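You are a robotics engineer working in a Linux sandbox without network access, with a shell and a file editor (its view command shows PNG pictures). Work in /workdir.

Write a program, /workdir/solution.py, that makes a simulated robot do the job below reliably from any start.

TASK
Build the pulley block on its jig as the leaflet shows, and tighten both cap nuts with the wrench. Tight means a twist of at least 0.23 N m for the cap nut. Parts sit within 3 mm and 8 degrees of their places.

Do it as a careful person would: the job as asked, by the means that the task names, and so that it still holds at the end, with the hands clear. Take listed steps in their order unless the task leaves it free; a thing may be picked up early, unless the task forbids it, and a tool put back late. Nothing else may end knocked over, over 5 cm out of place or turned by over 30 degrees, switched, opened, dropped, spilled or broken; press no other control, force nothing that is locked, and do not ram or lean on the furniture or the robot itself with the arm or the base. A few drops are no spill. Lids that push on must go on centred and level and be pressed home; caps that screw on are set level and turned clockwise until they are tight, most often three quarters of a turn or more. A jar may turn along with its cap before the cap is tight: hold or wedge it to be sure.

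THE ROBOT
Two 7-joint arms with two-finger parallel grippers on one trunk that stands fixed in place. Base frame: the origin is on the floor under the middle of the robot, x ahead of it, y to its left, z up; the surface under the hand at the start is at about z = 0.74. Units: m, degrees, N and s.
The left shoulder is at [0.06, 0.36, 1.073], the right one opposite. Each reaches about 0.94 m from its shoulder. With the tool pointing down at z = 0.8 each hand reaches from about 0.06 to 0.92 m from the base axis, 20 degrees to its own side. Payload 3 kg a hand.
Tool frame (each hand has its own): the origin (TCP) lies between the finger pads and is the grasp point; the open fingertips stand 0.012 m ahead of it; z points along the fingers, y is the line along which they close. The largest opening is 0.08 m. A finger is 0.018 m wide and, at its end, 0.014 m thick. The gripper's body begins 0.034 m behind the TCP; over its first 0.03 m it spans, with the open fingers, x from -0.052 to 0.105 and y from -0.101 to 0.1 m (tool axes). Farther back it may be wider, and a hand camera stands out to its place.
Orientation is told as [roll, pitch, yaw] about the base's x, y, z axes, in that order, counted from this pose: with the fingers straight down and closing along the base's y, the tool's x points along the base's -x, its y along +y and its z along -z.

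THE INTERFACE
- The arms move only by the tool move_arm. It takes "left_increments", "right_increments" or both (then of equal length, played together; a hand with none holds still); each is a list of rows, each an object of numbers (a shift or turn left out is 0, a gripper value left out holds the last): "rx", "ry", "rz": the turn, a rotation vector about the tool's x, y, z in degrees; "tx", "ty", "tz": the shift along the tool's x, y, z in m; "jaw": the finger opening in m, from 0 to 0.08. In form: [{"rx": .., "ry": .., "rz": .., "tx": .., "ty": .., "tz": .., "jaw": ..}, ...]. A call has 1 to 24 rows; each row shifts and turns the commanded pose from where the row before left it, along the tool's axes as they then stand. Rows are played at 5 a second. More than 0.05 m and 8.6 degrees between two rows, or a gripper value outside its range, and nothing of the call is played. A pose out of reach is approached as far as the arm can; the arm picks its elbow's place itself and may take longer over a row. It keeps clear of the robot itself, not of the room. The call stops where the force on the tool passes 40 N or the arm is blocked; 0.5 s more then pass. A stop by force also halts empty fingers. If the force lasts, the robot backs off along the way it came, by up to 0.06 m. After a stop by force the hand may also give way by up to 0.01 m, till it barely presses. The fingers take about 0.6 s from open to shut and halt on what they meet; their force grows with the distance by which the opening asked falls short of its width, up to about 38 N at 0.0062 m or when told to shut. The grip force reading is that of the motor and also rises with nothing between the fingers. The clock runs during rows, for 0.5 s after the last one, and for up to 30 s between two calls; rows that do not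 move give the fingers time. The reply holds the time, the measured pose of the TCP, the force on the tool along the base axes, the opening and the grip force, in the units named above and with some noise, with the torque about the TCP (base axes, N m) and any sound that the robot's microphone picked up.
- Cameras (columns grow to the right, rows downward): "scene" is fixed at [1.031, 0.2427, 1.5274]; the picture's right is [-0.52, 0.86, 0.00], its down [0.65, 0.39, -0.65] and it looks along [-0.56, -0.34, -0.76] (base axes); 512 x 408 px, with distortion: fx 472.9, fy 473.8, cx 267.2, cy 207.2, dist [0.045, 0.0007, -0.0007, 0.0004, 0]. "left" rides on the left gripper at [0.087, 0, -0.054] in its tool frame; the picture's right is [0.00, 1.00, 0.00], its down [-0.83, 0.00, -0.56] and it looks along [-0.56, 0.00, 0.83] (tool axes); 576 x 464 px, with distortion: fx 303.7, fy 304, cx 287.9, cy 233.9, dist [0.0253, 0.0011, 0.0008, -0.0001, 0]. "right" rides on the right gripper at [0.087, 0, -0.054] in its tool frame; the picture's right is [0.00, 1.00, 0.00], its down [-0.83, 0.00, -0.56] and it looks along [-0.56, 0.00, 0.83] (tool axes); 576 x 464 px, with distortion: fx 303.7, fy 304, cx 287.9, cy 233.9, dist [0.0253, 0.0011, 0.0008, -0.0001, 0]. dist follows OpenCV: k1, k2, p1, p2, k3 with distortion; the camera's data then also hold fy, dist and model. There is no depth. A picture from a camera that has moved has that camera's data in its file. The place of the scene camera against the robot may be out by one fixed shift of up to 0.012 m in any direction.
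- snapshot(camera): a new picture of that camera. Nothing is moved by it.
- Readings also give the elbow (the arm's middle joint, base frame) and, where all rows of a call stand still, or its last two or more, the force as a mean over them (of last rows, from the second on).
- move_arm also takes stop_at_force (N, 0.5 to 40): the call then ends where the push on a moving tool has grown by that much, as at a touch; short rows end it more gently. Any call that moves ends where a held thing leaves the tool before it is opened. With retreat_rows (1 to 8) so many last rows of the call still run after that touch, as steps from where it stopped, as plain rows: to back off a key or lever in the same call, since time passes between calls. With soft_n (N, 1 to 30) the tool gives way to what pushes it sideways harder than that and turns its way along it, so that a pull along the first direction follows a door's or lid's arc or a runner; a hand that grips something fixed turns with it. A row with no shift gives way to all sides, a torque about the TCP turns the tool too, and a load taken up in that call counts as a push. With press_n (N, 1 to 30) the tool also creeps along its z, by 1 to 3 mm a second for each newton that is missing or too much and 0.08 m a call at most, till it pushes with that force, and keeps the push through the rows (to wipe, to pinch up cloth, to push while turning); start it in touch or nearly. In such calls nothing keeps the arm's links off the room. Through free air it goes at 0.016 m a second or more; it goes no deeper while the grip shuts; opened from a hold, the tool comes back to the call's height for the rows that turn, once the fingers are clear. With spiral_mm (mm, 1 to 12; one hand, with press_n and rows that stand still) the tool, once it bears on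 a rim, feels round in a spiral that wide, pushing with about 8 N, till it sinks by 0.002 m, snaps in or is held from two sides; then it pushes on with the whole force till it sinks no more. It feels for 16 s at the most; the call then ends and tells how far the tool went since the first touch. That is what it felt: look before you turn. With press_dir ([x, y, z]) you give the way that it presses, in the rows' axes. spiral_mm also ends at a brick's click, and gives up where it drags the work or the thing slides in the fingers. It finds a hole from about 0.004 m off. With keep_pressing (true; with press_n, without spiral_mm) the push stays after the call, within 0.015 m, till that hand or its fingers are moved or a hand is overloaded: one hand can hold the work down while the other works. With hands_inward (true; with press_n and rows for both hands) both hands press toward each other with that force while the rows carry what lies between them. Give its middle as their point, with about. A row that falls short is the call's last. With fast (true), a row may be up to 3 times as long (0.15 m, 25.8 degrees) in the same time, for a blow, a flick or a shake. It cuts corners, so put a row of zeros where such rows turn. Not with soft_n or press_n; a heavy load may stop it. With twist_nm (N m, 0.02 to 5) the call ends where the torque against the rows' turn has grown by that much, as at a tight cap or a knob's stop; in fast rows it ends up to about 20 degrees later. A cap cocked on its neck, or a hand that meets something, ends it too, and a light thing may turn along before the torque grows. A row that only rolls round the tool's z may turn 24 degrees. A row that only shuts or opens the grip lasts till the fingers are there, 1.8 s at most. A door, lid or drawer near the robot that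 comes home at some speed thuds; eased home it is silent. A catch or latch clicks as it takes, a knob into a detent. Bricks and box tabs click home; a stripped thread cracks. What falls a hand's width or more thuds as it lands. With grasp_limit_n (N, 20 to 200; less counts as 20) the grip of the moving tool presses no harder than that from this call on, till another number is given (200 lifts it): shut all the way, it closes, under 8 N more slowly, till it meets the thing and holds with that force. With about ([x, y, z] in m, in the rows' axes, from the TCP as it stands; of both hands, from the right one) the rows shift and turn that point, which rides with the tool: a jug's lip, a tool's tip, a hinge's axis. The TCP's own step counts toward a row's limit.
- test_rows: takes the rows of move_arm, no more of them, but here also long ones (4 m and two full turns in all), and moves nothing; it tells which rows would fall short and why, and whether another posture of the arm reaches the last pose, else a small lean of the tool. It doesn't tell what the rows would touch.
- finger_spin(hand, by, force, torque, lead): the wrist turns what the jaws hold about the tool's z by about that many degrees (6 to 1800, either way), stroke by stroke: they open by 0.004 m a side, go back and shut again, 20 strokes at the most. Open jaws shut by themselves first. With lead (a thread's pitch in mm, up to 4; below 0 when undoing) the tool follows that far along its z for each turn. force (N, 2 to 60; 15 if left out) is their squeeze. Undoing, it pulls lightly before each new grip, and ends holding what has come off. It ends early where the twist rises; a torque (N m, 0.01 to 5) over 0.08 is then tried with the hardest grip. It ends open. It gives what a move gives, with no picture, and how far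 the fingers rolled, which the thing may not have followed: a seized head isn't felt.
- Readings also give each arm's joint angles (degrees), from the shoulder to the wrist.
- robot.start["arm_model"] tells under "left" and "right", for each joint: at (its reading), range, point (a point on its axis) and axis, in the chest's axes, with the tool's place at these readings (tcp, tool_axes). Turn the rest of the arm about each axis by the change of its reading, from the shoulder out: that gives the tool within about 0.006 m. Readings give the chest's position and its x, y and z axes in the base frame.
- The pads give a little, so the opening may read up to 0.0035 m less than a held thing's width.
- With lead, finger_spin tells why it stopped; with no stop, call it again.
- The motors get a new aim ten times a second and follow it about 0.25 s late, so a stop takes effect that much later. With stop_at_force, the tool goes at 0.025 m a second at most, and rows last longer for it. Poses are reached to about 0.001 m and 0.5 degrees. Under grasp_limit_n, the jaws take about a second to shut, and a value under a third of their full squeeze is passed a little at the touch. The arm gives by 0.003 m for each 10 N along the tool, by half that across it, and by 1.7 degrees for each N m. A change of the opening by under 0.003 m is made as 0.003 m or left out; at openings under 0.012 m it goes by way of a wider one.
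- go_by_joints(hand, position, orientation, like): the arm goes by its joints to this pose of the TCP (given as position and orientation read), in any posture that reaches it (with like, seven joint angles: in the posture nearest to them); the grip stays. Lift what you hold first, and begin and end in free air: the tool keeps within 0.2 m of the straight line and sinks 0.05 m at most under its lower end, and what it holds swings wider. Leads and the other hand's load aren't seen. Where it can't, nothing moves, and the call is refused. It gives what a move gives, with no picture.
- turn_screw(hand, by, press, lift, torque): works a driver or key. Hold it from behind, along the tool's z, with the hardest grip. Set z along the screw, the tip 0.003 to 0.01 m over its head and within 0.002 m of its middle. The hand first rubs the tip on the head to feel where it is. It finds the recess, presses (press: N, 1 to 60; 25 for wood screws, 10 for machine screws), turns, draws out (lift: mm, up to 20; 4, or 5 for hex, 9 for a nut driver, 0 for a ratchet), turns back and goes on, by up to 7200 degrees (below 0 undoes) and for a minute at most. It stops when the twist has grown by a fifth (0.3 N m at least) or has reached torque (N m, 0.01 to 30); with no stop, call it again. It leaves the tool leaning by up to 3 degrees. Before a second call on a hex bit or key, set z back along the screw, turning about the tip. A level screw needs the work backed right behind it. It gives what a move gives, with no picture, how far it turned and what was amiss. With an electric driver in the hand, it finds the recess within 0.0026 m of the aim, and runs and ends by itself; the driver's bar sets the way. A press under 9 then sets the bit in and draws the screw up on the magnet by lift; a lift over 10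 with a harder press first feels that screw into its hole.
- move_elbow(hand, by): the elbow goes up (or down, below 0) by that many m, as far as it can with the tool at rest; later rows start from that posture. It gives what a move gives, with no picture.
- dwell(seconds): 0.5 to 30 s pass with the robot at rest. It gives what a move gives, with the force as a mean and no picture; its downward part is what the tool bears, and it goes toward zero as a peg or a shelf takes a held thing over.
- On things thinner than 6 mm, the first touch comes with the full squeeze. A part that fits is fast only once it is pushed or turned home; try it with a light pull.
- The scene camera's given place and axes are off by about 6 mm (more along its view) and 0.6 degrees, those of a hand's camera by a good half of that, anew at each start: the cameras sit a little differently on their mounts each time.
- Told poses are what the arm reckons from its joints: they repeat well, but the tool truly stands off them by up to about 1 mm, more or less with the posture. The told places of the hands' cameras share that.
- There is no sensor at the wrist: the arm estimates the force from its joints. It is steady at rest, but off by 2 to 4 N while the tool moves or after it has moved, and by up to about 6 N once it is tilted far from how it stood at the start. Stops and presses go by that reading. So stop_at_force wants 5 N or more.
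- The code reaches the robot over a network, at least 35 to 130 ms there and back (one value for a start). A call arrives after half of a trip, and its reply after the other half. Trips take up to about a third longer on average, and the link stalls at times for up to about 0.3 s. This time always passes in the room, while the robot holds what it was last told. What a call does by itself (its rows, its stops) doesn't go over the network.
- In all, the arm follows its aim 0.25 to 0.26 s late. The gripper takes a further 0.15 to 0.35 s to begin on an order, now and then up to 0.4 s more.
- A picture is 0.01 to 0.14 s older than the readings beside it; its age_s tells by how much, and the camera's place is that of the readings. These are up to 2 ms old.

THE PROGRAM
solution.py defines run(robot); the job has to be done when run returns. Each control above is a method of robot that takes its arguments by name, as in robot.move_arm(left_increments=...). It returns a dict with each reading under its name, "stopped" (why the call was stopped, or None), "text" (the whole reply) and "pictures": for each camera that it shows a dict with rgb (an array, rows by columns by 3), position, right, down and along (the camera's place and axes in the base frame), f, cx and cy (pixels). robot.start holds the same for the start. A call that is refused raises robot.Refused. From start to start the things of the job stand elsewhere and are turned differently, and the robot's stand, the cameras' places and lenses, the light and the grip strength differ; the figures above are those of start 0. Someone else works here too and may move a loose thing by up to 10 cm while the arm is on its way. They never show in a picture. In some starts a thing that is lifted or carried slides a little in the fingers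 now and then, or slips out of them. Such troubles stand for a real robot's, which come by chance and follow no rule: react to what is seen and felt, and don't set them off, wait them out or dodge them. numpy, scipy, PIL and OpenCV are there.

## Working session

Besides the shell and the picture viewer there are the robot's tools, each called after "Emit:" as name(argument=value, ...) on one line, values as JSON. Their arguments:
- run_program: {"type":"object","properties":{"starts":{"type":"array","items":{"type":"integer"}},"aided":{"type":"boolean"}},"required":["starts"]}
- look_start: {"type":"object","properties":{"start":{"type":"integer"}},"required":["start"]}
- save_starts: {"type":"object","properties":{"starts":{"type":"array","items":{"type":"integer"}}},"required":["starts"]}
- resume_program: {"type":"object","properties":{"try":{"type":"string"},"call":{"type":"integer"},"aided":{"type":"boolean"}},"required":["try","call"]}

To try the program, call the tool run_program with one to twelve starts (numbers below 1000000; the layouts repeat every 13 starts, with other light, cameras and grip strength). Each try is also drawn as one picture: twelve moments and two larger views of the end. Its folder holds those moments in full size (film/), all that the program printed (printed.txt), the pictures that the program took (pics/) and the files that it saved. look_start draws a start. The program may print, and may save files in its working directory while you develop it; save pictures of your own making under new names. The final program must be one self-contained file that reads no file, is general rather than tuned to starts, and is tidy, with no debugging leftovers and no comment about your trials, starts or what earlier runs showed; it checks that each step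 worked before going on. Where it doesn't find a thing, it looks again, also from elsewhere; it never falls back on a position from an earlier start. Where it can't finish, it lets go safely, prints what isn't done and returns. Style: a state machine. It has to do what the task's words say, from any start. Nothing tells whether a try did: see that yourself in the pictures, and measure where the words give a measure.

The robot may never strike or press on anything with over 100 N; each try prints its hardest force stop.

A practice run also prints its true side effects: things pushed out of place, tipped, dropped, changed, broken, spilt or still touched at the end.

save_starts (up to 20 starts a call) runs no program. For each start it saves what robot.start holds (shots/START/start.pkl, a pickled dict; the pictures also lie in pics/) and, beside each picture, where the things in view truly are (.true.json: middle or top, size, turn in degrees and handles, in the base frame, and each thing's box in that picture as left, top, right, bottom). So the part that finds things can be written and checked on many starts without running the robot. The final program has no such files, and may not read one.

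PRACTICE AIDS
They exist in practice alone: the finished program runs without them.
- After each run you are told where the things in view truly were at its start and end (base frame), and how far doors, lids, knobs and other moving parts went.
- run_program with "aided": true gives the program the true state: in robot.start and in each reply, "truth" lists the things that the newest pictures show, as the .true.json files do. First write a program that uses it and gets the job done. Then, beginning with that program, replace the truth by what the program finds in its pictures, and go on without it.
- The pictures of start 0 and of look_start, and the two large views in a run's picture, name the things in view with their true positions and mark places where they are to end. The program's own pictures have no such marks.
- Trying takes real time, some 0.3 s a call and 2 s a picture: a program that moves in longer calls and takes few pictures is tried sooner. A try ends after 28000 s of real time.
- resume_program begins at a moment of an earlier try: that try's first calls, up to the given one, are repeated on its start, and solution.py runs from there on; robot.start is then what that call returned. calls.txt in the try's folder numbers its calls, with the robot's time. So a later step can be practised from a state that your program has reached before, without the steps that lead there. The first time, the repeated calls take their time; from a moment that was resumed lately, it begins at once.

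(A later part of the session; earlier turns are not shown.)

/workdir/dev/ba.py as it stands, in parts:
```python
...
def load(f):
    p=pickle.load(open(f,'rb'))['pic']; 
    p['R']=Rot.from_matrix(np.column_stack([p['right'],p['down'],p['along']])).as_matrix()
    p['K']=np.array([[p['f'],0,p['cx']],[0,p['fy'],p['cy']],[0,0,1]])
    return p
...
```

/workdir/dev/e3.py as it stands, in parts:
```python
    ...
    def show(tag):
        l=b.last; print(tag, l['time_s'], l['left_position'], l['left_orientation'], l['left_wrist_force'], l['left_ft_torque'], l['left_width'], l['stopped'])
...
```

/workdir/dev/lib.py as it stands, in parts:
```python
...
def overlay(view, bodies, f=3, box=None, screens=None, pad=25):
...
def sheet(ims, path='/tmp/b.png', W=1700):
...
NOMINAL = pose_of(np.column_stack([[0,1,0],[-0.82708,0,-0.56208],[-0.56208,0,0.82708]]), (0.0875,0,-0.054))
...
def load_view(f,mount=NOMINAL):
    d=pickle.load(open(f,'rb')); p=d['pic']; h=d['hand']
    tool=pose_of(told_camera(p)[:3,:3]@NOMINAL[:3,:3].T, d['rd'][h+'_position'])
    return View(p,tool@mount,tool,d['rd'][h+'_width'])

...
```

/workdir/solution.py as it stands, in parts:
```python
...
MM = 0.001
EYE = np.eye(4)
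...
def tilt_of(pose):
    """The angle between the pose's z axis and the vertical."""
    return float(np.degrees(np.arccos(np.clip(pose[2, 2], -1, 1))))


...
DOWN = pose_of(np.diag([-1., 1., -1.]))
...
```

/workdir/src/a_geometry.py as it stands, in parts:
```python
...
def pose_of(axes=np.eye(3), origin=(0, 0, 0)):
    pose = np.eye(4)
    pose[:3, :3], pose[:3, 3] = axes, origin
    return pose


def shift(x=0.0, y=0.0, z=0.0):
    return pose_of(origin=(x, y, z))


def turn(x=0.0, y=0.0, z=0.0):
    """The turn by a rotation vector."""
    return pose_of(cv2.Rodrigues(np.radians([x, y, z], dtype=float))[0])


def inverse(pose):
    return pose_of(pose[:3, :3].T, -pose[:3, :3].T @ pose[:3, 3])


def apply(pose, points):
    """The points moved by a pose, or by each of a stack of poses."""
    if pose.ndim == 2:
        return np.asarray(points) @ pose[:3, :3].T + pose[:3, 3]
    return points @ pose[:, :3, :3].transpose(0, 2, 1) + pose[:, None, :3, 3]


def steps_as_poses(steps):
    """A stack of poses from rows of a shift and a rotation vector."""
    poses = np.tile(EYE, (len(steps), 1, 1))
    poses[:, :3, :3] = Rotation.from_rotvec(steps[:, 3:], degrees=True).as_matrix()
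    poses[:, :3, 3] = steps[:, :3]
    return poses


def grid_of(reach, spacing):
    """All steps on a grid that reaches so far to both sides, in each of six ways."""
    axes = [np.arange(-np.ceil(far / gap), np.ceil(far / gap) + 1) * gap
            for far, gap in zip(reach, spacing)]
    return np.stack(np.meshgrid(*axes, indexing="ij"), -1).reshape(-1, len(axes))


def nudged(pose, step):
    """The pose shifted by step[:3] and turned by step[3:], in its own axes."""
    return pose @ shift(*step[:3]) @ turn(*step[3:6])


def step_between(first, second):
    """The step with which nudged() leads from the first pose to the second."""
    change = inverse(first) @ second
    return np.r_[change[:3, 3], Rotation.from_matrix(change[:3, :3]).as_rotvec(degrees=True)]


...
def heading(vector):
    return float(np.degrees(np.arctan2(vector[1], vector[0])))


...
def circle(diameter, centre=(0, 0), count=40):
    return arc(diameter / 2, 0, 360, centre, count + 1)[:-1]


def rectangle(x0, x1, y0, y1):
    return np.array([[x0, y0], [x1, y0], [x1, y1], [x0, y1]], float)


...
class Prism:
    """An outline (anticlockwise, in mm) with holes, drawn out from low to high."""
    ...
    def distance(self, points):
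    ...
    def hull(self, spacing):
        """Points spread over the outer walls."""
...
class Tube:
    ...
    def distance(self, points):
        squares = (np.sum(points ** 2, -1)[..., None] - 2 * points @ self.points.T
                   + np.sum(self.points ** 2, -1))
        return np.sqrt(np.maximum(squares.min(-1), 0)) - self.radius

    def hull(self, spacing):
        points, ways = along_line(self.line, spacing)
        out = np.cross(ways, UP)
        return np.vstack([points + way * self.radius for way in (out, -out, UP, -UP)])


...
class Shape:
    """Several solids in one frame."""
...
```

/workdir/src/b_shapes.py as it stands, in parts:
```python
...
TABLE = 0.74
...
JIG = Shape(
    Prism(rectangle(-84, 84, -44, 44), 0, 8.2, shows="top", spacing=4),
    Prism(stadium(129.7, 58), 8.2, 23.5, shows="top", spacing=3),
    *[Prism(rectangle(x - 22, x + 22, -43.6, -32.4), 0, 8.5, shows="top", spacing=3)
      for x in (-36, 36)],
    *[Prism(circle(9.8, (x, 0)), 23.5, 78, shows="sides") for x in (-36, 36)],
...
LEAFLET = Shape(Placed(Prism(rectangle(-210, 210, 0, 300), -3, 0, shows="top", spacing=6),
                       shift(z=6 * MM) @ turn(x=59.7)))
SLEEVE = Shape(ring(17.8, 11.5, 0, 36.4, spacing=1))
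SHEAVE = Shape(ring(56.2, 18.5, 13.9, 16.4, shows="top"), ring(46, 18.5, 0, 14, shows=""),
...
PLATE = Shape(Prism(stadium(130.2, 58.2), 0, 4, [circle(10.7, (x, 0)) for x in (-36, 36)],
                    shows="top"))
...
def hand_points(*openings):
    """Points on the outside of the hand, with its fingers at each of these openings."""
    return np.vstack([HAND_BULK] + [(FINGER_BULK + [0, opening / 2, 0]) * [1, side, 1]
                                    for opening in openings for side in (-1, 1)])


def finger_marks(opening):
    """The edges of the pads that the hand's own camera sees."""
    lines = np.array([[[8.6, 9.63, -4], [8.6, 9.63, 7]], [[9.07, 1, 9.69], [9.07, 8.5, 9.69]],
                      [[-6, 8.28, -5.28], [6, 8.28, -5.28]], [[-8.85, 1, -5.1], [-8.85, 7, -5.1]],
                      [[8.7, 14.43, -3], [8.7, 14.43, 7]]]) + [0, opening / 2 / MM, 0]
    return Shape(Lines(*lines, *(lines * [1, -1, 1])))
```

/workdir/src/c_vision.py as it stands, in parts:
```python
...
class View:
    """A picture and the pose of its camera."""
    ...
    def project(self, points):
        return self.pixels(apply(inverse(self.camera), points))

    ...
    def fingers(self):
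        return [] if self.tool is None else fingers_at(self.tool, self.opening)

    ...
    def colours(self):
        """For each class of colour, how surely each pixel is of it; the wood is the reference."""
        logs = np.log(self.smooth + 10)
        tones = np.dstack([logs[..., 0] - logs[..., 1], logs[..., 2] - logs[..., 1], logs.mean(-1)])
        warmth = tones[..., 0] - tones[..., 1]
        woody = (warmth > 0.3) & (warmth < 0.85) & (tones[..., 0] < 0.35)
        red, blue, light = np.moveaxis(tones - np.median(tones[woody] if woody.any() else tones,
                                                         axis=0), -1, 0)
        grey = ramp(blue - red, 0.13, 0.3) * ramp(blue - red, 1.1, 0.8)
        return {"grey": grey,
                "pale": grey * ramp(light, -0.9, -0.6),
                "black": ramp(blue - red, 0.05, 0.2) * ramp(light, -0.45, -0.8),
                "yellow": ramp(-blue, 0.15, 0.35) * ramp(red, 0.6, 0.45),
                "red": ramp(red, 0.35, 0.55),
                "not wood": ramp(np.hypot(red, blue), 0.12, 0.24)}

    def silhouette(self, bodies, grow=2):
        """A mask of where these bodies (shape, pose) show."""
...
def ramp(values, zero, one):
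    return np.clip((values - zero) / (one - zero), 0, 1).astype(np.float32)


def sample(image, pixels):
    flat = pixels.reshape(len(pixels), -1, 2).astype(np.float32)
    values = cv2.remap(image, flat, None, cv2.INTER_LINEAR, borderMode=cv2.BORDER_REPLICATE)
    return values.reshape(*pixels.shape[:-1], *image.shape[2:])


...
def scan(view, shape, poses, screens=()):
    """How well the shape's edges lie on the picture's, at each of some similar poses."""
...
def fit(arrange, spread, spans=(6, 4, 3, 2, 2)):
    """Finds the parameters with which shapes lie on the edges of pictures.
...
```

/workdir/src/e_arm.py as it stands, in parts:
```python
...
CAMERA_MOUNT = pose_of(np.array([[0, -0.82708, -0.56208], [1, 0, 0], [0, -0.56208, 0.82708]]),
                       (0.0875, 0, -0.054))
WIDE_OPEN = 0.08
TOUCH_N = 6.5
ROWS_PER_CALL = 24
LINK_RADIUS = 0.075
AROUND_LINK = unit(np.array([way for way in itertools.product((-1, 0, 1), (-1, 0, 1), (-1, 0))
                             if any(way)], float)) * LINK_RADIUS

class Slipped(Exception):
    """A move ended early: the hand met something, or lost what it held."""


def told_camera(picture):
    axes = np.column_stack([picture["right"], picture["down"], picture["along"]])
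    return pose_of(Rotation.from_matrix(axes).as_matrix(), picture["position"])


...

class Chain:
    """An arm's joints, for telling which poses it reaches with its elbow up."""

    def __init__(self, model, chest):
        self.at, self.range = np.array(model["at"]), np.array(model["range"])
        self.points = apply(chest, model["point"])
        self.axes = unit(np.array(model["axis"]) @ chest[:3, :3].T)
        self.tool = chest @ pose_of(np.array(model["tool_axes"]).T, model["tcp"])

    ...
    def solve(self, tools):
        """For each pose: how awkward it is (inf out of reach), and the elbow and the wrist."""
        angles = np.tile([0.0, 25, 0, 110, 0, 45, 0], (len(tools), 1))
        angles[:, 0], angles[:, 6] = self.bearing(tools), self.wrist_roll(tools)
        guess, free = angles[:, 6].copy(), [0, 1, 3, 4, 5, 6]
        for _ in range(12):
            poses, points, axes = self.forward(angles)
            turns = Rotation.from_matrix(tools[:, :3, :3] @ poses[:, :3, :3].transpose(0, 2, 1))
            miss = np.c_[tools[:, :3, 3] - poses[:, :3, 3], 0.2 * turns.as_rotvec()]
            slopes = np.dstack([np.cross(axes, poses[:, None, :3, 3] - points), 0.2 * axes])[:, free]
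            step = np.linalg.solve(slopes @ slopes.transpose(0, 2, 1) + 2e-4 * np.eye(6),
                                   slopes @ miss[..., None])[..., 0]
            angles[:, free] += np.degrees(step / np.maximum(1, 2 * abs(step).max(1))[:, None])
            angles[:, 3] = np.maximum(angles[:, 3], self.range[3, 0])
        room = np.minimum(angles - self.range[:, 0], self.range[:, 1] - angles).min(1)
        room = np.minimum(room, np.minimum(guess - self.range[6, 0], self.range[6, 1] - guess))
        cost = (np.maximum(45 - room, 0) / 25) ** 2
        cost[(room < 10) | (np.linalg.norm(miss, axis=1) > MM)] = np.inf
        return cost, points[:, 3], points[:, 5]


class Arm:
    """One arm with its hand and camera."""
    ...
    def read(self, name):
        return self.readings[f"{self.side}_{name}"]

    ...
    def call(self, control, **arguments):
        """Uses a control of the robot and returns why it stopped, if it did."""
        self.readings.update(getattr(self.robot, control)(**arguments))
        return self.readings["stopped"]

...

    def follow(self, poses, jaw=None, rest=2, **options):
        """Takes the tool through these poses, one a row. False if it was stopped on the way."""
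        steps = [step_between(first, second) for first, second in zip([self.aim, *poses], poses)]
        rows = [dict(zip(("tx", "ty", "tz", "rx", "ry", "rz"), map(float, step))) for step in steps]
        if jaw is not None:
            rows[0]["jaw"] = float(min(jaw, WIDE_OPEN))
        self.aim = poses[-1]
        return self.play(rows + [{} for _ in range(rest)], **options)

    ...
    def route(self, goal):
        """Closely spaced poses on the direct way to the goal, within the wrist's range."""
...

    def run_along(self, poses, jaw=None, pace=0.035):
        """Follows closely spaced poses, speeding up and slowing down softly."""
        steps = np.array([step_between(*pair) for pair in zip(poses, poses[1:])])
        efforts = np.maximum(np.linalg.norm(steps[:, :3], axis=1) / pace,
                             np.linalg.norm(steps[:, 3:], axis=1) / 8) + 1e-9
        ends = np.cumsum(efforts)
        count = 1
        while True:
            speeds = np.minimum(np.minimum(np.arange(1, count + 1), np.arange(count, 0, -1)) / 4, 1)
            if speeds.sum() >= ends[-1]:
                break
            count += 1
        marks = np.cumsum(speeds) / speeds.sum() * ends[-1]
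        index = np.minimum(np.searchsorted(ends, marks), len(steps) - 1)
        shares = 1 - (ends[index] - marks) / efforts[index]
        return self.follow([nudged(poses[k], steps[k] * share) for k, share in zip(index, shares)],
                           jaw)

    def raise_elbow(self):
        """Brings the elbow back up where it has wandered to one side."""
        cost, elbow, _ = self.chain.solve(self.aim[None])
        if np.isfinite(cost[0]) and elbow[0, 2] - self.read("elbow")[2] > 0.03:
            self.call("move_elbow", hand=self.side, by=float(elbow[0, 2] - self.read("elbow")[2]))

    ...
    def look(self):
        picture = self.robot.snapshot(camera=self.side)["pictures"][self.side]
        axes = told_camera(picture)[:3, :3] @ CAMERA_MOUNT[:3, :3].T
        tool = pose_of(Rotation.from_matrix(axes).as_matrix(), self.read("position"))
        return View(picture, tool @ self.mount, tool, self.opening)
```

View /tmp/b.png

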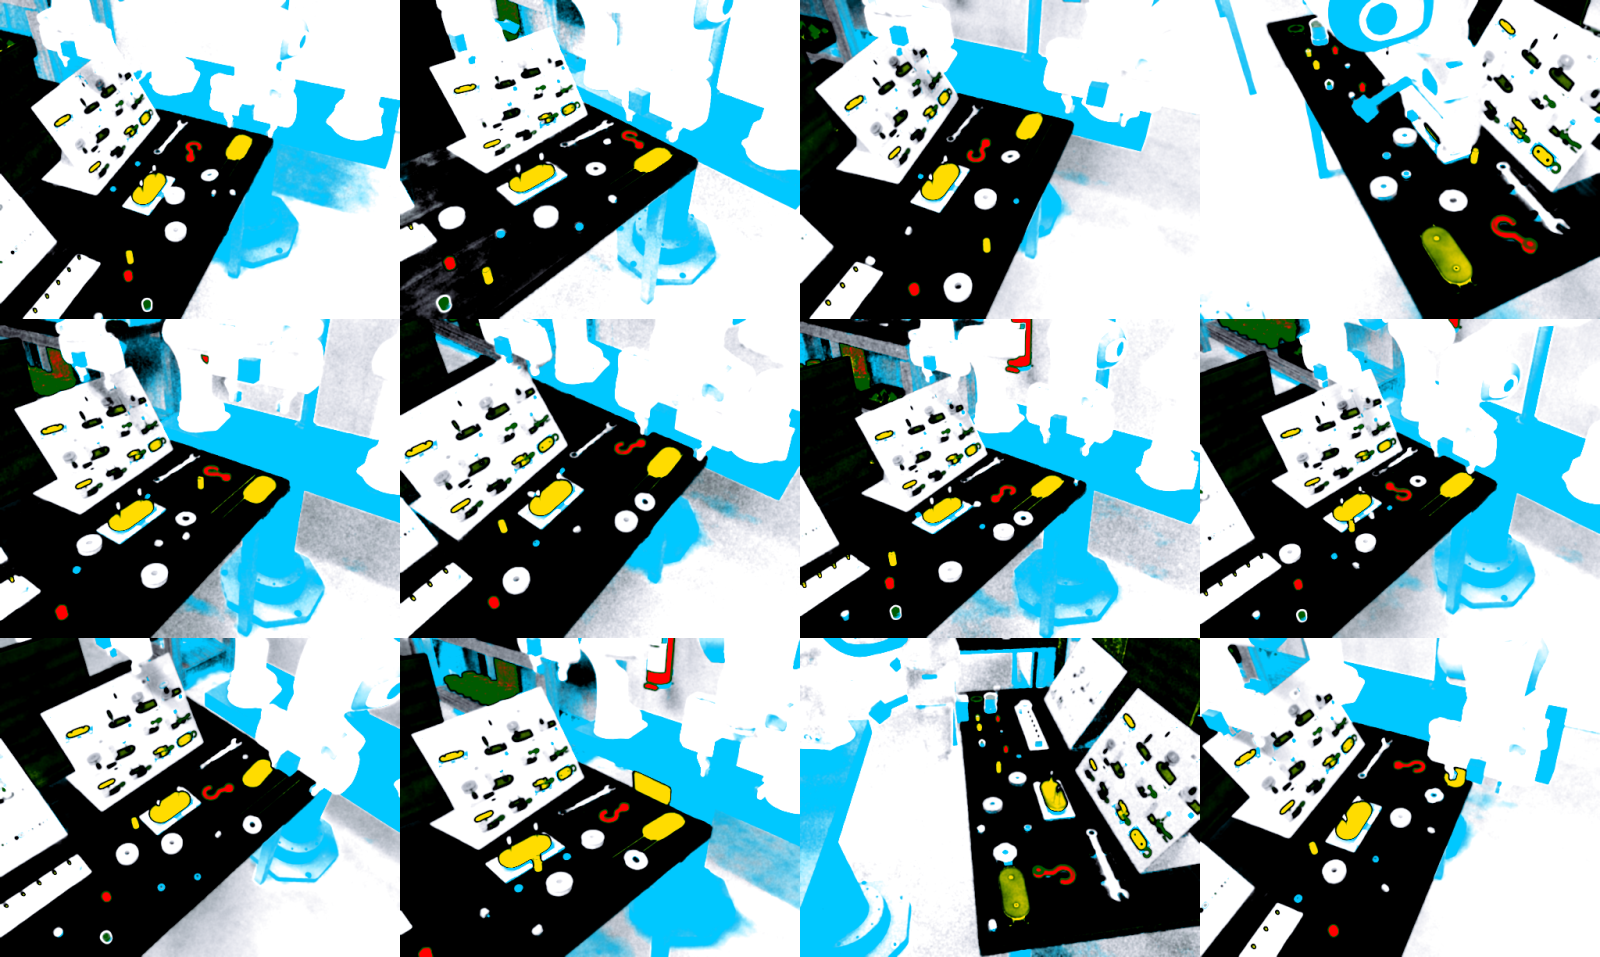

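```bash
cd /workdir; python - <<'EOF'
s=open('src/c_vision.py').read()
s=s.replace('"yellow": ramp(-blue, 0.15, 0.35)','"yellow": ramp(-blue, 0.1, 0.3)')
s+='''

def locate(views, shape, pose, search, spread, axes=np.eye(3), screens=(), liking=0.0):
    """Finds a shape near a pose: first on a grid that reaches as far as `search`, then finely.

    Both `search` and `spread` are a shift and a turn about the shape's middle, in these axes;
    `liking` favours the given pose. Returns the pose and the share of the edges that were found.
    """
    middle = np.mean(shape.bounds, axis=0)
    frame = pose_of(axes, apply(pose, middle))
    rest = inverse(frame) @ pose
    screens = [[*view.fingers(), *screens] for view in views]
    if np.any(search):
        gap = 2 * min(np.linalg.norm(view.camera[:3, 3] - frame[:3, 3]) / view.focal[0]
                      for view in views)
        angle = min(np.degrees(1.3 * gap / np.linalg.norm(shape.hull - middle, axis=1).max()), 6)
        steps = grid_of(search, [gap] * 3 + [angle] * 3)
        poses = frame @ steps_as_poses(steps)
        scores = sum(scan(view, shape, poses @ rest, cover) for view, cover in zip(views, screens))
        scores = scores * (1 - liking * np.linalg.norm(steps / np.add(search, 1e-9), axis=1))
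        frame = poses[np.argmax(scores)]
    step, share = fit(lambda step: [(view, view.camera, shape, nudged(frame, step) @ rest, cover)
                                    for view, cover in zip(views, screens)], spread, (4, 3, 2, 2))
    return nudged(frame, step) @ rest, share
'''
open('src/c_vision.py','w').write(s)
EOF
cat > src/d_finding.py <<'EOF'


# ---------------------------------------------------------------------------
# Finding things on the table
# ---------------------------------------------------------------------------

AREA = np.array([[0.1, -0.7], [1.25, 0.6]])     # the corners of the region that is mapped
MOSAIC_CELL = 2 * MM


def level_grid(cell):
    return np.dstack(np.meshgrid(*(np.arange(low, high, cell) for low, high in AREA.T)))


class Mosaic:
    """Several views laid over each other, as a map of the table."""

    GRID = level_grid(MOSAIC_CELL).astype(np.float32)

    def __init__(self, views, screens=()):
        self.views, self.screens, self.layouts = views, list(screens), {}
        self.clear = [1 - view.silhouette([*view.fingers(), *screens]).astype(np.float32)
                      for view in views]

    def layout(self, level):
        """For each view, where it shows the cells at this level, and how much it counts."""
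        if level not in self.layouts:
            points = np.dstack([self.GRID, np.full_like(self.GRID[..., 0], TABLE + level)])
            self.layouts[level] = []
            for view, clear in zip(self.views, self.clear):
                seen = apply(inverse(view.camera).astype(np.float32), points)
                pixels = view.pixels(seen).astype(np.float32)
                weight = view.inside(pixels) * sample(clear, pixels) / np.sum(seen ** 2, -1) ** 2
                self.layouts[level].append((pixels, weight))
        return self.layouts[level]

    def map(self, colour, level):
        layout = self.layout(level)
        total = sum(weight * sample(view.colours[colour], pixels)
                    for view, (pixels, weight) in zip(self.views, layout))
        return total / (sum(weight for _, weight in layout) + 1e-6)

    def matches(self, shape, rest, colour, level, yaws, allowed=1.0, least=0.3, most=6):
        """The likeliest poses (and their scores) of a shape of one colour that rests so."""
        colour_map = self.map(colour, level)
        stencil = footprint(shape, rest)
        half = len(stencil) // 2
        best, best_yaw = np.zeros((2, *colour_map.shape))
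        for yaw in yaws:
            turned = cv2.warpAffine(stencil, cv2.getRotationMatrix2D((half, half), -float(yaw), 1),
                                    stencil.shape)
            score = cv2.filter2D(colour_map, -1, turned, borderType=cv2.BORDER_CONSTANT) * allowed
            best_yaw[score > best] = yaw
            best = np.maximum(best, score)
        found = []
        while len(found) < most and best.max() > least:
            cell = np.unravel_index(best.argmax(), best.shape)
            pose = shift(*self.GRID[cell], TABLE) @ turn(z=best_yaw[cell]) @ rest
            found.append((pose, float(best[cell])))
            cv2.circle(best, (int(cell[1]), int(cell[0])), max(int(half * 0.8), 7), 0, -1)
        return found

    def views_of(self, shape, pose, count=3):
        """The nearest views that show most of a shape."""
        points = apply(pose, shape.hull[::len(shape.hull) // 40 + 1])
        merits = []
        for view, clear in zip(self.views, self.clear):
            pixels = view.project(points)
            shown = np.mean(view.inside(pixels) * sample(clear, pixels))
            merits.append(shown ** 3 / np.linalg.norm(view.camera[:3, 3] - points.mean(0)))
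        order = np.argsort(merits)[::-1][:count]
        return [self.views[k] for k in order if merits[k] >= 0.4 * merits[order[0]]]


def footprint(shape, rest):
    """A stencil that weighs what a resting shape covers against a band around it."""
    points = apply(rest, shape.hull)
    half = int(np.linalg.norm(points[:, :2], axis=1).max() / MOSAIC_CELL) + 6
    x, y = np.meshgrid(*[np.arange(-half, half + 1) * MOSAIC_CELL] * 2)
    gaps = np.min([shape.distance(apply(inverse(rest), np.dstack([x, y, np.full_like(x, z)])))
                   for z in np.linspace(points[:, 2].min(), points[:, 2].max(), 9)[1:-1]], axis=0)
    inside, band = gaps < 0, (gaps > 2.5 * MM) & (gaps < 9 * MM)
    return (inside / inside.sum() - band / band.sum()).astype(np.float32)


def level_search(reach, angle):
    return [reach, reach, 0, 0, 0, angle]


def about_middle(shape, pose, yaw):
    """The pose turned about the vertical through the shape's middle."""
    middle = apply(pose, np.mean(shape.bounds, axis=0))
    return shift(*middle) @ turn(z=yaw) @ shift(*-middle) @ pose


def find_jig(views):
    """The jig's pose, roughly: a yellow plate with a base, labels and studs. Or None."""
    found = []
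    for view in views:
        for seed, _ in Mosaic([view]).matches(PLATE, EYE, "yellow", 24 * MM, range(0, 180, 8),
                                              least=0.2, most=3):
            found += [locate([view], JIG, seed @ turn(z=yaw), level_search(9 * MM, 8),
                             level_search(3 * MM, 3)) for yaw in (0, 180)]
    pose, share = max(found, key=lambda entry: entry[1], default=(None, 0))
    return pose if share > 0.4 else None


def find_leaflet(views, jig):
    """The leaflet's pose, roughly: a pale sheet whose foot runs behind the jig. Or None."""
    mosaic = Mosaic(views, [(JIG, jig)])
    place = apply(inverse(jig), np.dstack([mosaic.GRID, np.zeros_like(mosaic.GRID[..., 0])]))
    behind = (np.hypot(place[..., 0], place[..., 1]) < 0.27) & (place[..., 1] > 0.03)
    yaws = heading(jig[:, 0]) + np.arange(-40, 41, 2)
    found = mosaic.matches(LEAFLET_FOOT, EYE, "grey", 6 * MM, yaws, behind, least=0.15, most=1)
    return found[0][0] if found else None


def calibrate(views, jig):
    """Finds how the camera sits on the hand, and the jig, from views of the jig and the fingers.

    Returns the mount, the jig's pose and the share of the edges that were found.
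    """
    marks = [finger_marks(view.opening) for view in views]
    shifts = steps_as_poses(grid_of([7 * MM, 7 * MM, 15 * MM, 0, 0, 0], [0.8 * MM] * 2 + [MM] * 4))
    scores = 0
    for view, mark in zip(views, marks):
        view.camera = view.tool @ CAMERA_MOUNT
        scores = scores + scan(view, mark, view.camera @ shifts @ inverse(CAMERA_MOUNT))
    mount = CAMERA_MOUNT @ inverse(shifts[np.argmax(scores)])
    for view in views:
        view.camera = view.tool @ mount
    jig = max((locate(views[:2], JIG, jig @ turn(z=yaw), level_search(22 * MM, 5),
                      level_search(3 * MM, 3)) for yaw in (0, 180)), key=lambda entry: entry[1])[0]

    def arrange(values):
        cameras = [view.tool @ nudged(mount, values[:6]) for view in views]
        return ([(view, camera, JIG, nudged(jig, values[6:12]), view.fingers())
                 for view, camera in zip(views, cameras)]
                + [(view, camera, mark, view.tool @ shift(*values[12:]), ())
                   for view, camera, mark in zip(views, cameras, marks)])

    values, share = fit(arrange, [2 * MM] * 3 + [0.5] * 3 + level_search(2 * MM, 2) + [0.5 * MM] * 3)
    return nudged(mount, values[:6]), nudged(jig, values[6:12]), share
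EOF
python - <<'EOF'
s=open('/workdir/src/b_shapes.py').read()
s=s.replace('''SLEEVE = ''','''LEAFLET_FOOT = Shape(Prism(rectangle(-210, 210, 0, 30), 0, 6))
SLEEVE = ''',1)
open('/workdir/src/b_shapes.py','w').write(s)
EOF
cat > dev/t6.py <<'EOF'
exec(open('/workdir/dev/lib.py').read())
ims=[]
for s in range(0,13):
    st=pickle.load(open(f'shots/{s}/start.pkl','rb')); p=st['pictures']['scene']
    v=View(p,told_camera(p)); t=time.time()
    j=find_jig([v]); t1=time.time()
    if j is None: print(s,None); continue
    l=find_leaflet([v],j); t2=time.time()
    print(s,j[:2,3],round(heading(j[:,0])),locate([v],JIG,j,[0]*6,level_search(MM,1))[1],locate([v],JIG,j@turn(z=180),[0]*6,level_search(MM,1))[1],None if l is None else (l[:2,3],round(heading(l[:,0]))),t1-t,t2-t1)
    ims.append(overlay(v,[(JIG,j)]+([(LEAFLET,l)] if l is not None else []),0.65,box=(0,0,512,408))[::-1,::-1])
sheet(ims,W=1670)
for run in ('005_start0','005_start13','005_start26'):
  for h in ('left','right'):
    V=[load_view(f) for f in sorted(glob.glob(f'runs/{run}/{h}*.pkl'))][:4]; t=time.time()
    m,j,sh=calibrate(V,shift(0.65,-0.12,0.74)@turn(z=3)); print(run,h,step_between(NOMINAL,m)*[1e3,1e3,1e3,1,1,1],j[:2,3],heading(j[:,0]),sh,time.time()-t)
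EOF
python dev/t6.py
```

```text
0 [ 0.6335 -0.1373] 180 0.7788637984404534 0.7319585571579316 (array([ 0.608, -0.252]), 176) 0.5636789798736572 0.5081655979156494
1 [ 0.6443 -0.1393] 180 0.7460556051453469 0.7039141324630455 (array([ 0.51 , -0.282]), -178) 0.539100170135498 0.4966094493865967
2 [ 0.6518 -0.0599] -180 0.7617209892177168 0.7039815696094143 (array([ 0.518, -0.204]), -174) 0.5271933078765869 0.4988706111907959
3 [0.5981 0.0101] 179 0.7777806217912534 0.7349425388585954 (array([ 0.432, -0.116]), -175) 0.5188024044036865 0.49688029289245605
4 [ 0.6068 -0.4016] 90 0.4112234740300238 0.4067712579094905 (array([ 0.512, -0.266]), 90) 0.5493159294128418 0.4916503429412842
5 [ 0.6321 -0.141 ] 180 0.7041161589335808 0.6704216595709787 (array([ 0.49 , -0.292]), -174) 0.5251312255859375 0.49277520179748535
6 [0.5708 0.0223] 179 0.7222054529381821 0.6830241302913884 (array([ 0.592, -0.084]), -177) 0.5328657627105713 0.5114963054656982
7 [ 0.6401 -0.0922] -180 0.7886483036931323 0.7507832226688016 (array([ 0.49 , -0.204]), -176) 0.5195474624633789 0.48534703254699707
8 [ 0.6377 -0.1437] 179 0.7689394885635318 0.7476867424384984 (array([ 0.516, -0.25 ]), 177) 0.517404317855835 0.464949369430542
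9 [ 0.6352 -0.1558] 178 0.7324303093547426 0.7000577026530082 (array([ 0.578, -0.3  ]), -178) 0.48420143127441406 0.4635329246520996
10 [0.7536 0.0207] -180 0.7446391766757499 0.699802823577912 (array([ 0.618, -0.116]), -170) 0.503474235534668 0.4675760269165039
11 [ 0.7794 -0.0984] -90 0.7897973563160224 0.7385339172495848 (array([ 0.902, -0.186]), -86) 0.5131099224090576 0.47927188873291016
12 [0.5859 0.0104] -180 0.7773702358955515 0.7391873362970011 (array([ 0.49 , -0.124]), -180) 0.5078625679016113 0.48574280738830566
005_start0 left [-3.0165  2.8112  8.4739 -0.2899 -0.004  -0.185 ] [ 0.6395 -0.1302] -179.84693417270424 0.8243902289348789 1.4932265281677246
005_start0 right [ 0.3882 -0.4413 -0.7673 -0.0949 -0.2763 -0.0372] [ 0.6404 -0.1301] 179.9950515585534 0.8192655609759765 1.2509019374847412
005_start13 left [ 0.5595 -2.6438  2.8259 -0.3669  0.0664 -0.0896] [ 0.6402 -0.1301] -179.89218283499008 0.8083753108918071 1.3085286617279053
005_start13 right [ 2.1107 -2.9399  7.6499 -0.147  -0.0555 -0.0986] [ 0.6391 -0.1295] -179.76676675947692 0.7914753870769797 1.394932746887207
005_start26 left [ 0.2213  4.2753  1.5466 -0.327  -0.0344 -0.299 ] [ 0.6392 -0.1302] -179.95432489072383 0.832846758762115 1.3398292064666748
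005_start26 right [ 4.1467  2.3047 -2.6605 -0.0684  0.282   0.0723] [ 0.6397 -0.1303] -179.99719591687315 0.835640587411387 1.256354570388794
```

View /tmp/b.png

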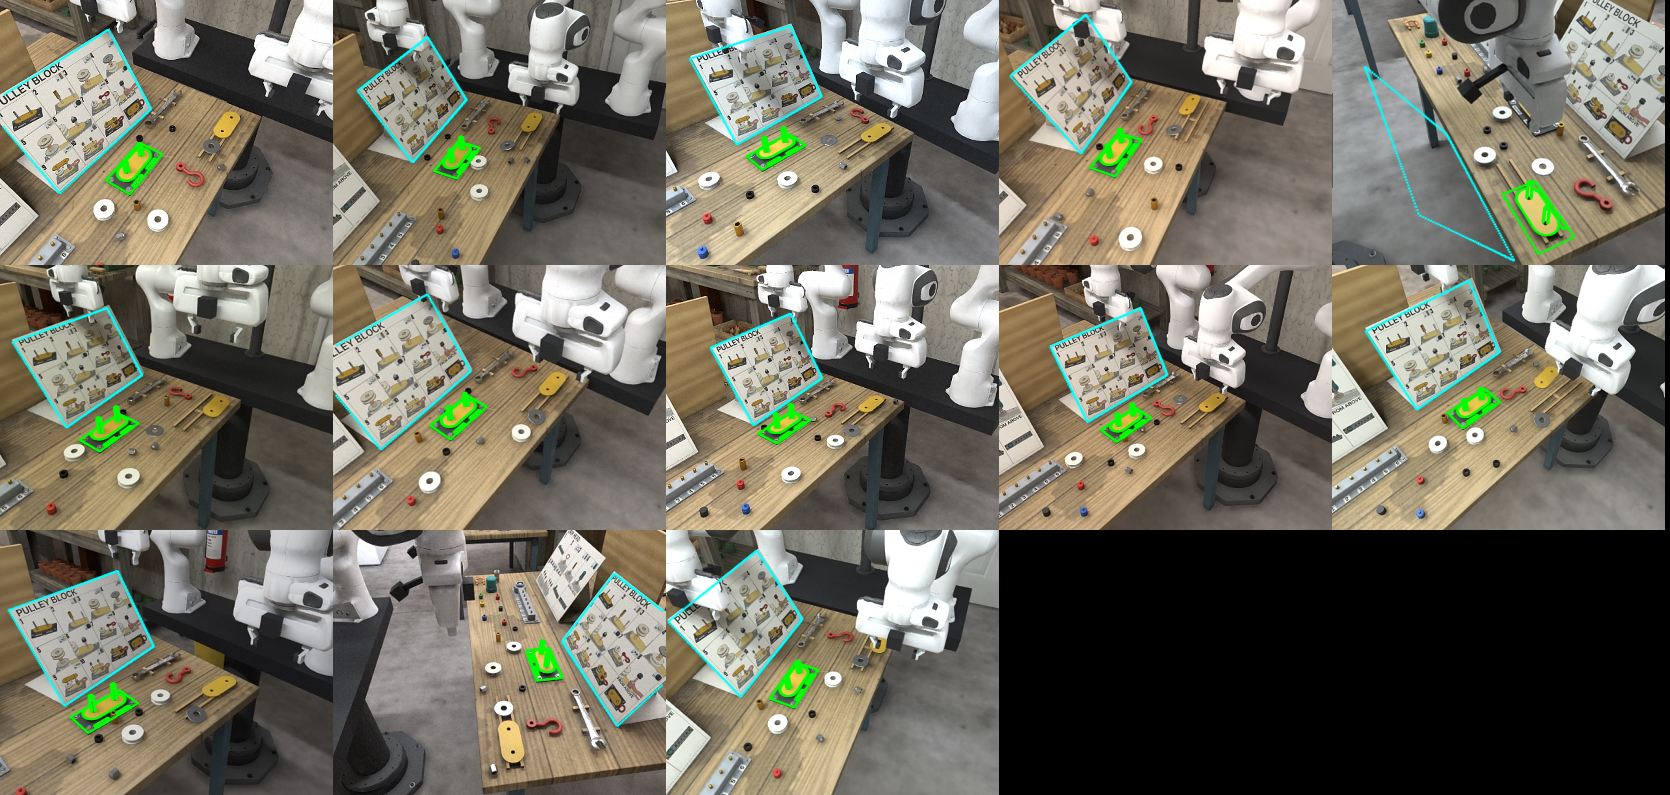

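```bash
cd /workdir; python - <<'EOF'
s=open('src/d_finding.py').read()
s=s.replace('''def find_jig(views):''','''def labels_in_front(view, jig):
    """The jig's pose, or the one half a turn from it: whichever puts the labels where they show."""
    spots = np.array([[x, -38, 8.5] for x in (-54, -44, -28, -18, 18, 28, 44, 54)]) * MM
    return max((jig, jig @ turn(z=180)),
               key=lambda pose: sample(view.smooth, view.project(apply(pose, spots))).mean())


def find_jig(views):''')
s=s.replace('''            found += [locate([view], JIG, seed @ turn(z=yaw), level_search(9 * MM, 8),
                             level_search(3 * MM, 3)) for yaw in (0, 180)]
''','''            pose, share = locate([view], JIG, seed, level_search(9 * MM, 8), level_search(3 * MM, 3))
            found.append((labels_in_front(view, pose), share))
''').replace('share > 0.4 else','share > 0.52 else')
s=s.replace('''    jig = max((locate(views[:2], JIG, jig @ turn(z=yaw), level_search(22 * MM, 5),
                      level_search(3 * MM, 3)) for yaw in (0, 180)), key=lambda entry: entry[1])[0]
''','''    jig = locate(views[:2], JIG, jig, level_search(22 * MM, 5), level_search(3 * MM, 3))[0]
    jig = labels_in_front(views[0], jig)
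''')
open('src/d_finding.py','w').write(s)

s=open('src/e_arm.py').read()
a=s.index('    def run_along'); b=s.index('    def raise_elbow')
s=s[:a]+s[b:]
s=s.replace('''class Chain:''','''def paced(poses, pace=0.035):
    """Poses, one a row, that follow a path, speeding up and slowing down softly."""
    steps = np.array([step_between(*pair) for pair in zip(poses, poses[1:])])
    efforts = np.maximum(np.linalg.norm(steps[:, :3], axis=1) / pace,
                         np.linalg.norm(steps[:, 3:], axis=1) / 8) + 1e-9
    ends = np.cumsum(efforts)
    for count in itertools.count(1):
        speeds = np.minimum(np.minimum(np.arange(count) + 1, count - np.arange(count)) / 4, 1)
        if speeds.sum() >= ends[-1]:
            break
    marks = np.cumsum(speeds) / speeds.sum() * ends[-1]
    index = np.minimum(np.searchsorted(ends, marks), len(steps) - 1)
    shares = 1 - (ends[index] - marks) / efforts[index]
    return [nudged(poses[k], steps[k] * share) for k, share in zip(index, shares)]


class Chain:''')
s=s.replace('''        cost = (np.maximum(45 - room, 0) / 25) ** 2
''','''        cost = (np.maximum(35 - room, 0) / 20) ** 2
''')
s=s.replace('''    def raise_elbow''','''    def travel(self, goal, relief, load=np.zeros((0, 3)), jaw=None):
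        """Goes up, across and down to the goal, keeping the hand and its load over everything."""
        poses = self.route(goal)
        points = np.vstack([hand_points(self.opening, self.opening if jaw is None else jaw), load])
        lowest = apply(poses, points)[..., 2].min(1)
        needed = np.maximum(relief.lift(poses, points, roomy=True) + 8 * MM,
                            TABLE + CRUISE - lowest)
        count = np.arange(len(poses))
        ahead = np.maximum(abs(count - count[:, None]) - 2, 0) * 6 * MM
        poses[:, 2, 3] += np.maximum((needed - ahead).max(1), 0)
        legs = [self.aim, poses[0]], poses, [poses[-1], goal]
        rising, *others = map(paced, legs)
        if not self.follow(rising + sum(others, []), jaw, len(rising)):
            raise Hindered(self.readings["stopped"])
        self.raise_elbow()

    def raise_elbow''')
s=s.replace('def follow(self, poses, jaw=None, rest=2, **options):','def follow(self, poses, jaw=None, jaw_row=0, rest=2, **options):').replace('rows[0]["jaw"]','rows[jaw_row]["jaw"]')
s=s.replace('class Slipped(','class Hindered(').replace('''TOUCH_N = 6.5
''','''TOUCH_N = 6.5
CRUISE = 45 * MM        # the least height at which anything is moved across the table
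''')
open('src/e_arm.py','w').write(s)
EOF
cat > src/f_bench.py <<'EOF'


# ---------------------------------------------------------------------------
# What stands where
# ---------------------------------------------------------------------------

class Relief:
    """The heights of everything on the table, for keeping the hands clear of it."""

    def __init__(self, ground, bodies):
        heights = np.zeros_like(ground)
        solids = [apply(pose, corners) for shape, pose in bodies for corners in shape.corners]
        for points in sorted(solids, key=lambda points: points[:, 2].max()):
            outline = cv2.convexHull(np.rint((points[:, :2] - AREA[0]) / MM).astype(np.int32))
            cv2.fillConvexPoly(heights, outline, float(points[:, 2].max() - TABLE))
        heights = np.maximum(heights, ground)
        self.tight, self.roomy = (
            TABLE + cv2.dilate(heights + (heights > 0) * np.float32(over),
                               cv2.getStructuringElement(cv2.MORPH_ELLIPSE, (across, across)))
            for over, across in ((1.5 * MM, 3), (6 * MM, 15)))

    def under(self, points, roomy=False):
        """How far each point lies under the top of what stands there."""
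        heights = self.roomy if roomy else self.tight
        cells = ((points[..., :2] - AREA[0].astype(np.float32)) / MM + 0.5).astype(np.int32)
        return heights[np.clip(cells[..., 1], 0, len(heights) - 1),
                       np.clip(cells[..., 0], 0, heights.shape[1] - 1)] - points[..., 2]

    def lift(self, tools, points, roomy=False):
        """How far each pose has to be raised so that all these points of the hand are clear."""
        placed = apply(tools.astype(np.float32), points.astype(np.float32))
        return self.under(placed, roomy).max(1).astype(float)


def leaflet_ground(leaflet, margin):
    """The heights of the leaflet on its stand."""
    grid = level_grid(MM)
    x, y, _ = np.moveaxis(apply(inverse(leaflet), np.dstack([grid, grid[..., 0] * 0])), -1, 0)
    covered = (abs(x) < 0.21 + margin) & (y > -margin - 2 * MM) & (y < 0.2 + margin)
    return (covered * np.clip(6 * MM + 1.72 * (y + margin), 6 * MM, 0.27)).astype(np.float32)


def awkwardness(arm, tools, relief):
    """How hard the arm finds each pose: inf if it is out of reach or a link would hit something."""
    cost, elbows, wrists = arm.chain.solve(tools)
    spine = np.stack([wrists + share * (elbows - wrists) for share in (0, 0.2, 0.4, 0.7)], 1)
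    links = (spine[:, :, None] + AROUND_LINK).reshape(len(tools), -1, 3)
    return np.where(relief.under(links, roomy=True).max(1) > 0, np.inf, cost)


def viewpoint(arm, target, distance, relief, yaw, pitch):
    """The pose from which an arm best sees a point, and its cost.

    The wishes are a yaw, counted from the arm's bearing, and a pitch that steepens the view.
    """
    bearing = arm.chain.bearing(shift(*target)[None])[0]
    options = np.array(list(itertools.product(range(-75, 181, 15), (-30, -15, 0, 15, 30))))
    back = inverse(CAMERA_MOUNT @ turn(x=5) @ shift(z=distance))[:3, 3]
    tools = np.array([turn(z=bearing + a) @ DOWN @ turn(y=b) for a, b in options])
    tools[:, :3, 3] = target + tools[:, :3, :3] @ (CAMERA_MOUNT @ turn(x=5))[:3, :3] @ back
    cost = awkwardness(arm, tools, relief) + abs(options - [yaw, pitch]) @ [1 / 40, 1 / 20]
    cost[relief.lift(tools, hand_points(WIDE_OPEN), roomy=True) > -15 * MM] = np.inf
    return tools[np.argmin(cost)], cost.min()
EOF
cat > dev/hook.py <<'EOF'


# ---- dev hook ----
import pickle as _pk, time as _tm, traceback as _tb
_log = open('log.txt', 'w'); _n = [0]; _tag = ['']
def LOG(*a):
    with np.printoptions(precision=4, suppress=True, linewidth=200):
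        print(*[round(x, 4) if isinstance(x, float) else x for x in a], file=_log, flush=True)
def P6(T):
    return '(%.1f %.1f %.1f y%.1f t%.1f)' % (*(T[:3, 3] * 1000 - [0, 0, 740]), heading(T[:, 0]), tilt_of(T))
_View_init = View.__init__
def _vinit(self, picture, camera, tool=None, opening=None):
    _View_init(self, picture, camera, tool, opening); self.n = _n[0]
    p = {k: v for k, v in picture.items() if k != 'rgb'}
    p['png'] = cv2.imencode('.png', np.asarray(picture['rgb']))[1]
    _pk.dump(dict(pic=p, camera=camera, tool=tool, opening=opening, tag=_tag[0], truth=_truth[0]), open('v%03d.pkl' % _n[0], 'wb')); _n[0] += 1
View.__init__ = _vinit
_truth = [None]
class _Robot:
    def __init__(s, r): s._r = r
    def __getattr__(s, k): return getattr(s._r, k)
    def snapshot(s, **kw):
        r = s._r.snapshot(**kw); _truth[0] = r.get('truth'); return r
EOF
cat > dev/e10.py <<'EOF'
def run(robot):
    robot=_Robot(robot)
    readings=dict(robot.start); arms=[Arm(robot,s,readings) for s in ('left','right')]
    for arm in arms:
        up=shift(z=arm.home[2,3]-arm.aim[2,3])@arm.aim
        arm.follow(paced([arm.aim,up])+paced([up,arm.home]))
    pic=robot.snapshot(camera='scene')['pictures']['scene']; v=View(pic,told_camera(pic))
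    jig=find_jig([v]); leaflet=find_leaflet([v],jig); LOG(P6(jig),P6(leaflet))
    relief=Relief(leaflet_ground(leaflet,0.025),[(JIG,jig)])
    for arm in arms:
        views=[]; _tag[0]='cal '+arm.side
        for yaw,jaw in ((-45,0.08),(5,0.055),(55,0.035),(105,0.08)):
            T,c=viewpoint(arm,apply(jig,[0,0,0.03]),0.19,relief,yaw,0); LOG(arm.side,P6(T),c)
            arm.travel(T,relief,jaw=jaw); arm.call('dwell',seconds=0.5); views.append(arm.look()); LOG(arm.read('joint angles'),arm.read('elbow'))
        arm.mount,arm.jig,sh=calibrate(views,jig); LOG('cal',step_between(CAMERA_MOUNT,arm.mount)*[1e3,1e3,1e3,1,1,1],P6(arm.jig),sh); jig=arm.jig
        if arm is arms[0]: arm.travel(arm.home,relief)
    _tag[0]='survey'
    for x,y in ((.3,-.02),(.12,-.02),(-.06,-.02),(-.24,-.02),(-.24,-.19),(-.06,-.19),(.12,-.19),(.3,-.19)):
        opts=[(viewpoint(a,apply(jig,[x,y,0]),0.27,relief,10,15),a) for a in arms]
        (T,c),a=min(opts,key=lambda o:o[0][1]+2.0*(o[1] is not arm))
        if a is not arm: arm.travel(arm.home,relief); arm=a
        LOG(arm.side,P6(T),c)
        arm.travel(T,relief); arm.call('dwell',seconds=0.5); arm.look(); LOG(arm.read('joint angles'),arm.read('elbow'))
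    _pk.dump(dict(jig=jig,leaflet=leaflet),open('state.pkl','wb'))
EOF
cat src/[a-f]_*.py dev/hook.py dev/e10.py > solution.py; python - <<'EOF'
exec(open('/workdir/dev/lib.py').read())
st=pickle.load(open('shots/0/start.pkl','rb'))
a=Arm(None,'right',st); jig=shift(.64,-.13,.74)@turn(z=180); t=time.time()
relief=Relief(leaflet_ground(shift(.614,-.2445,.74)@turn(z=175),0.025),[(JIG,jig)]); print(time.time()-t)
T,c=viewpoint(a,apply(jig,[0,0,0.03]),0.19,relief,5,0); print(T,c, apply(inverse(T@CAMERA_MOUNT),apply(jig,[0,0,0.03])))
EOF
```

```text
0.1527090072631836
[[-0.9297 -0.3684  0.      0.6352]
 [-0.3684  0.9297  0.     -0.1319]
 [ 0.      0.     -1.      0.8819]
 [ 0.      0.      0.      1.    ]] 0.125 [-0.     -0.0166  0.1893]
```

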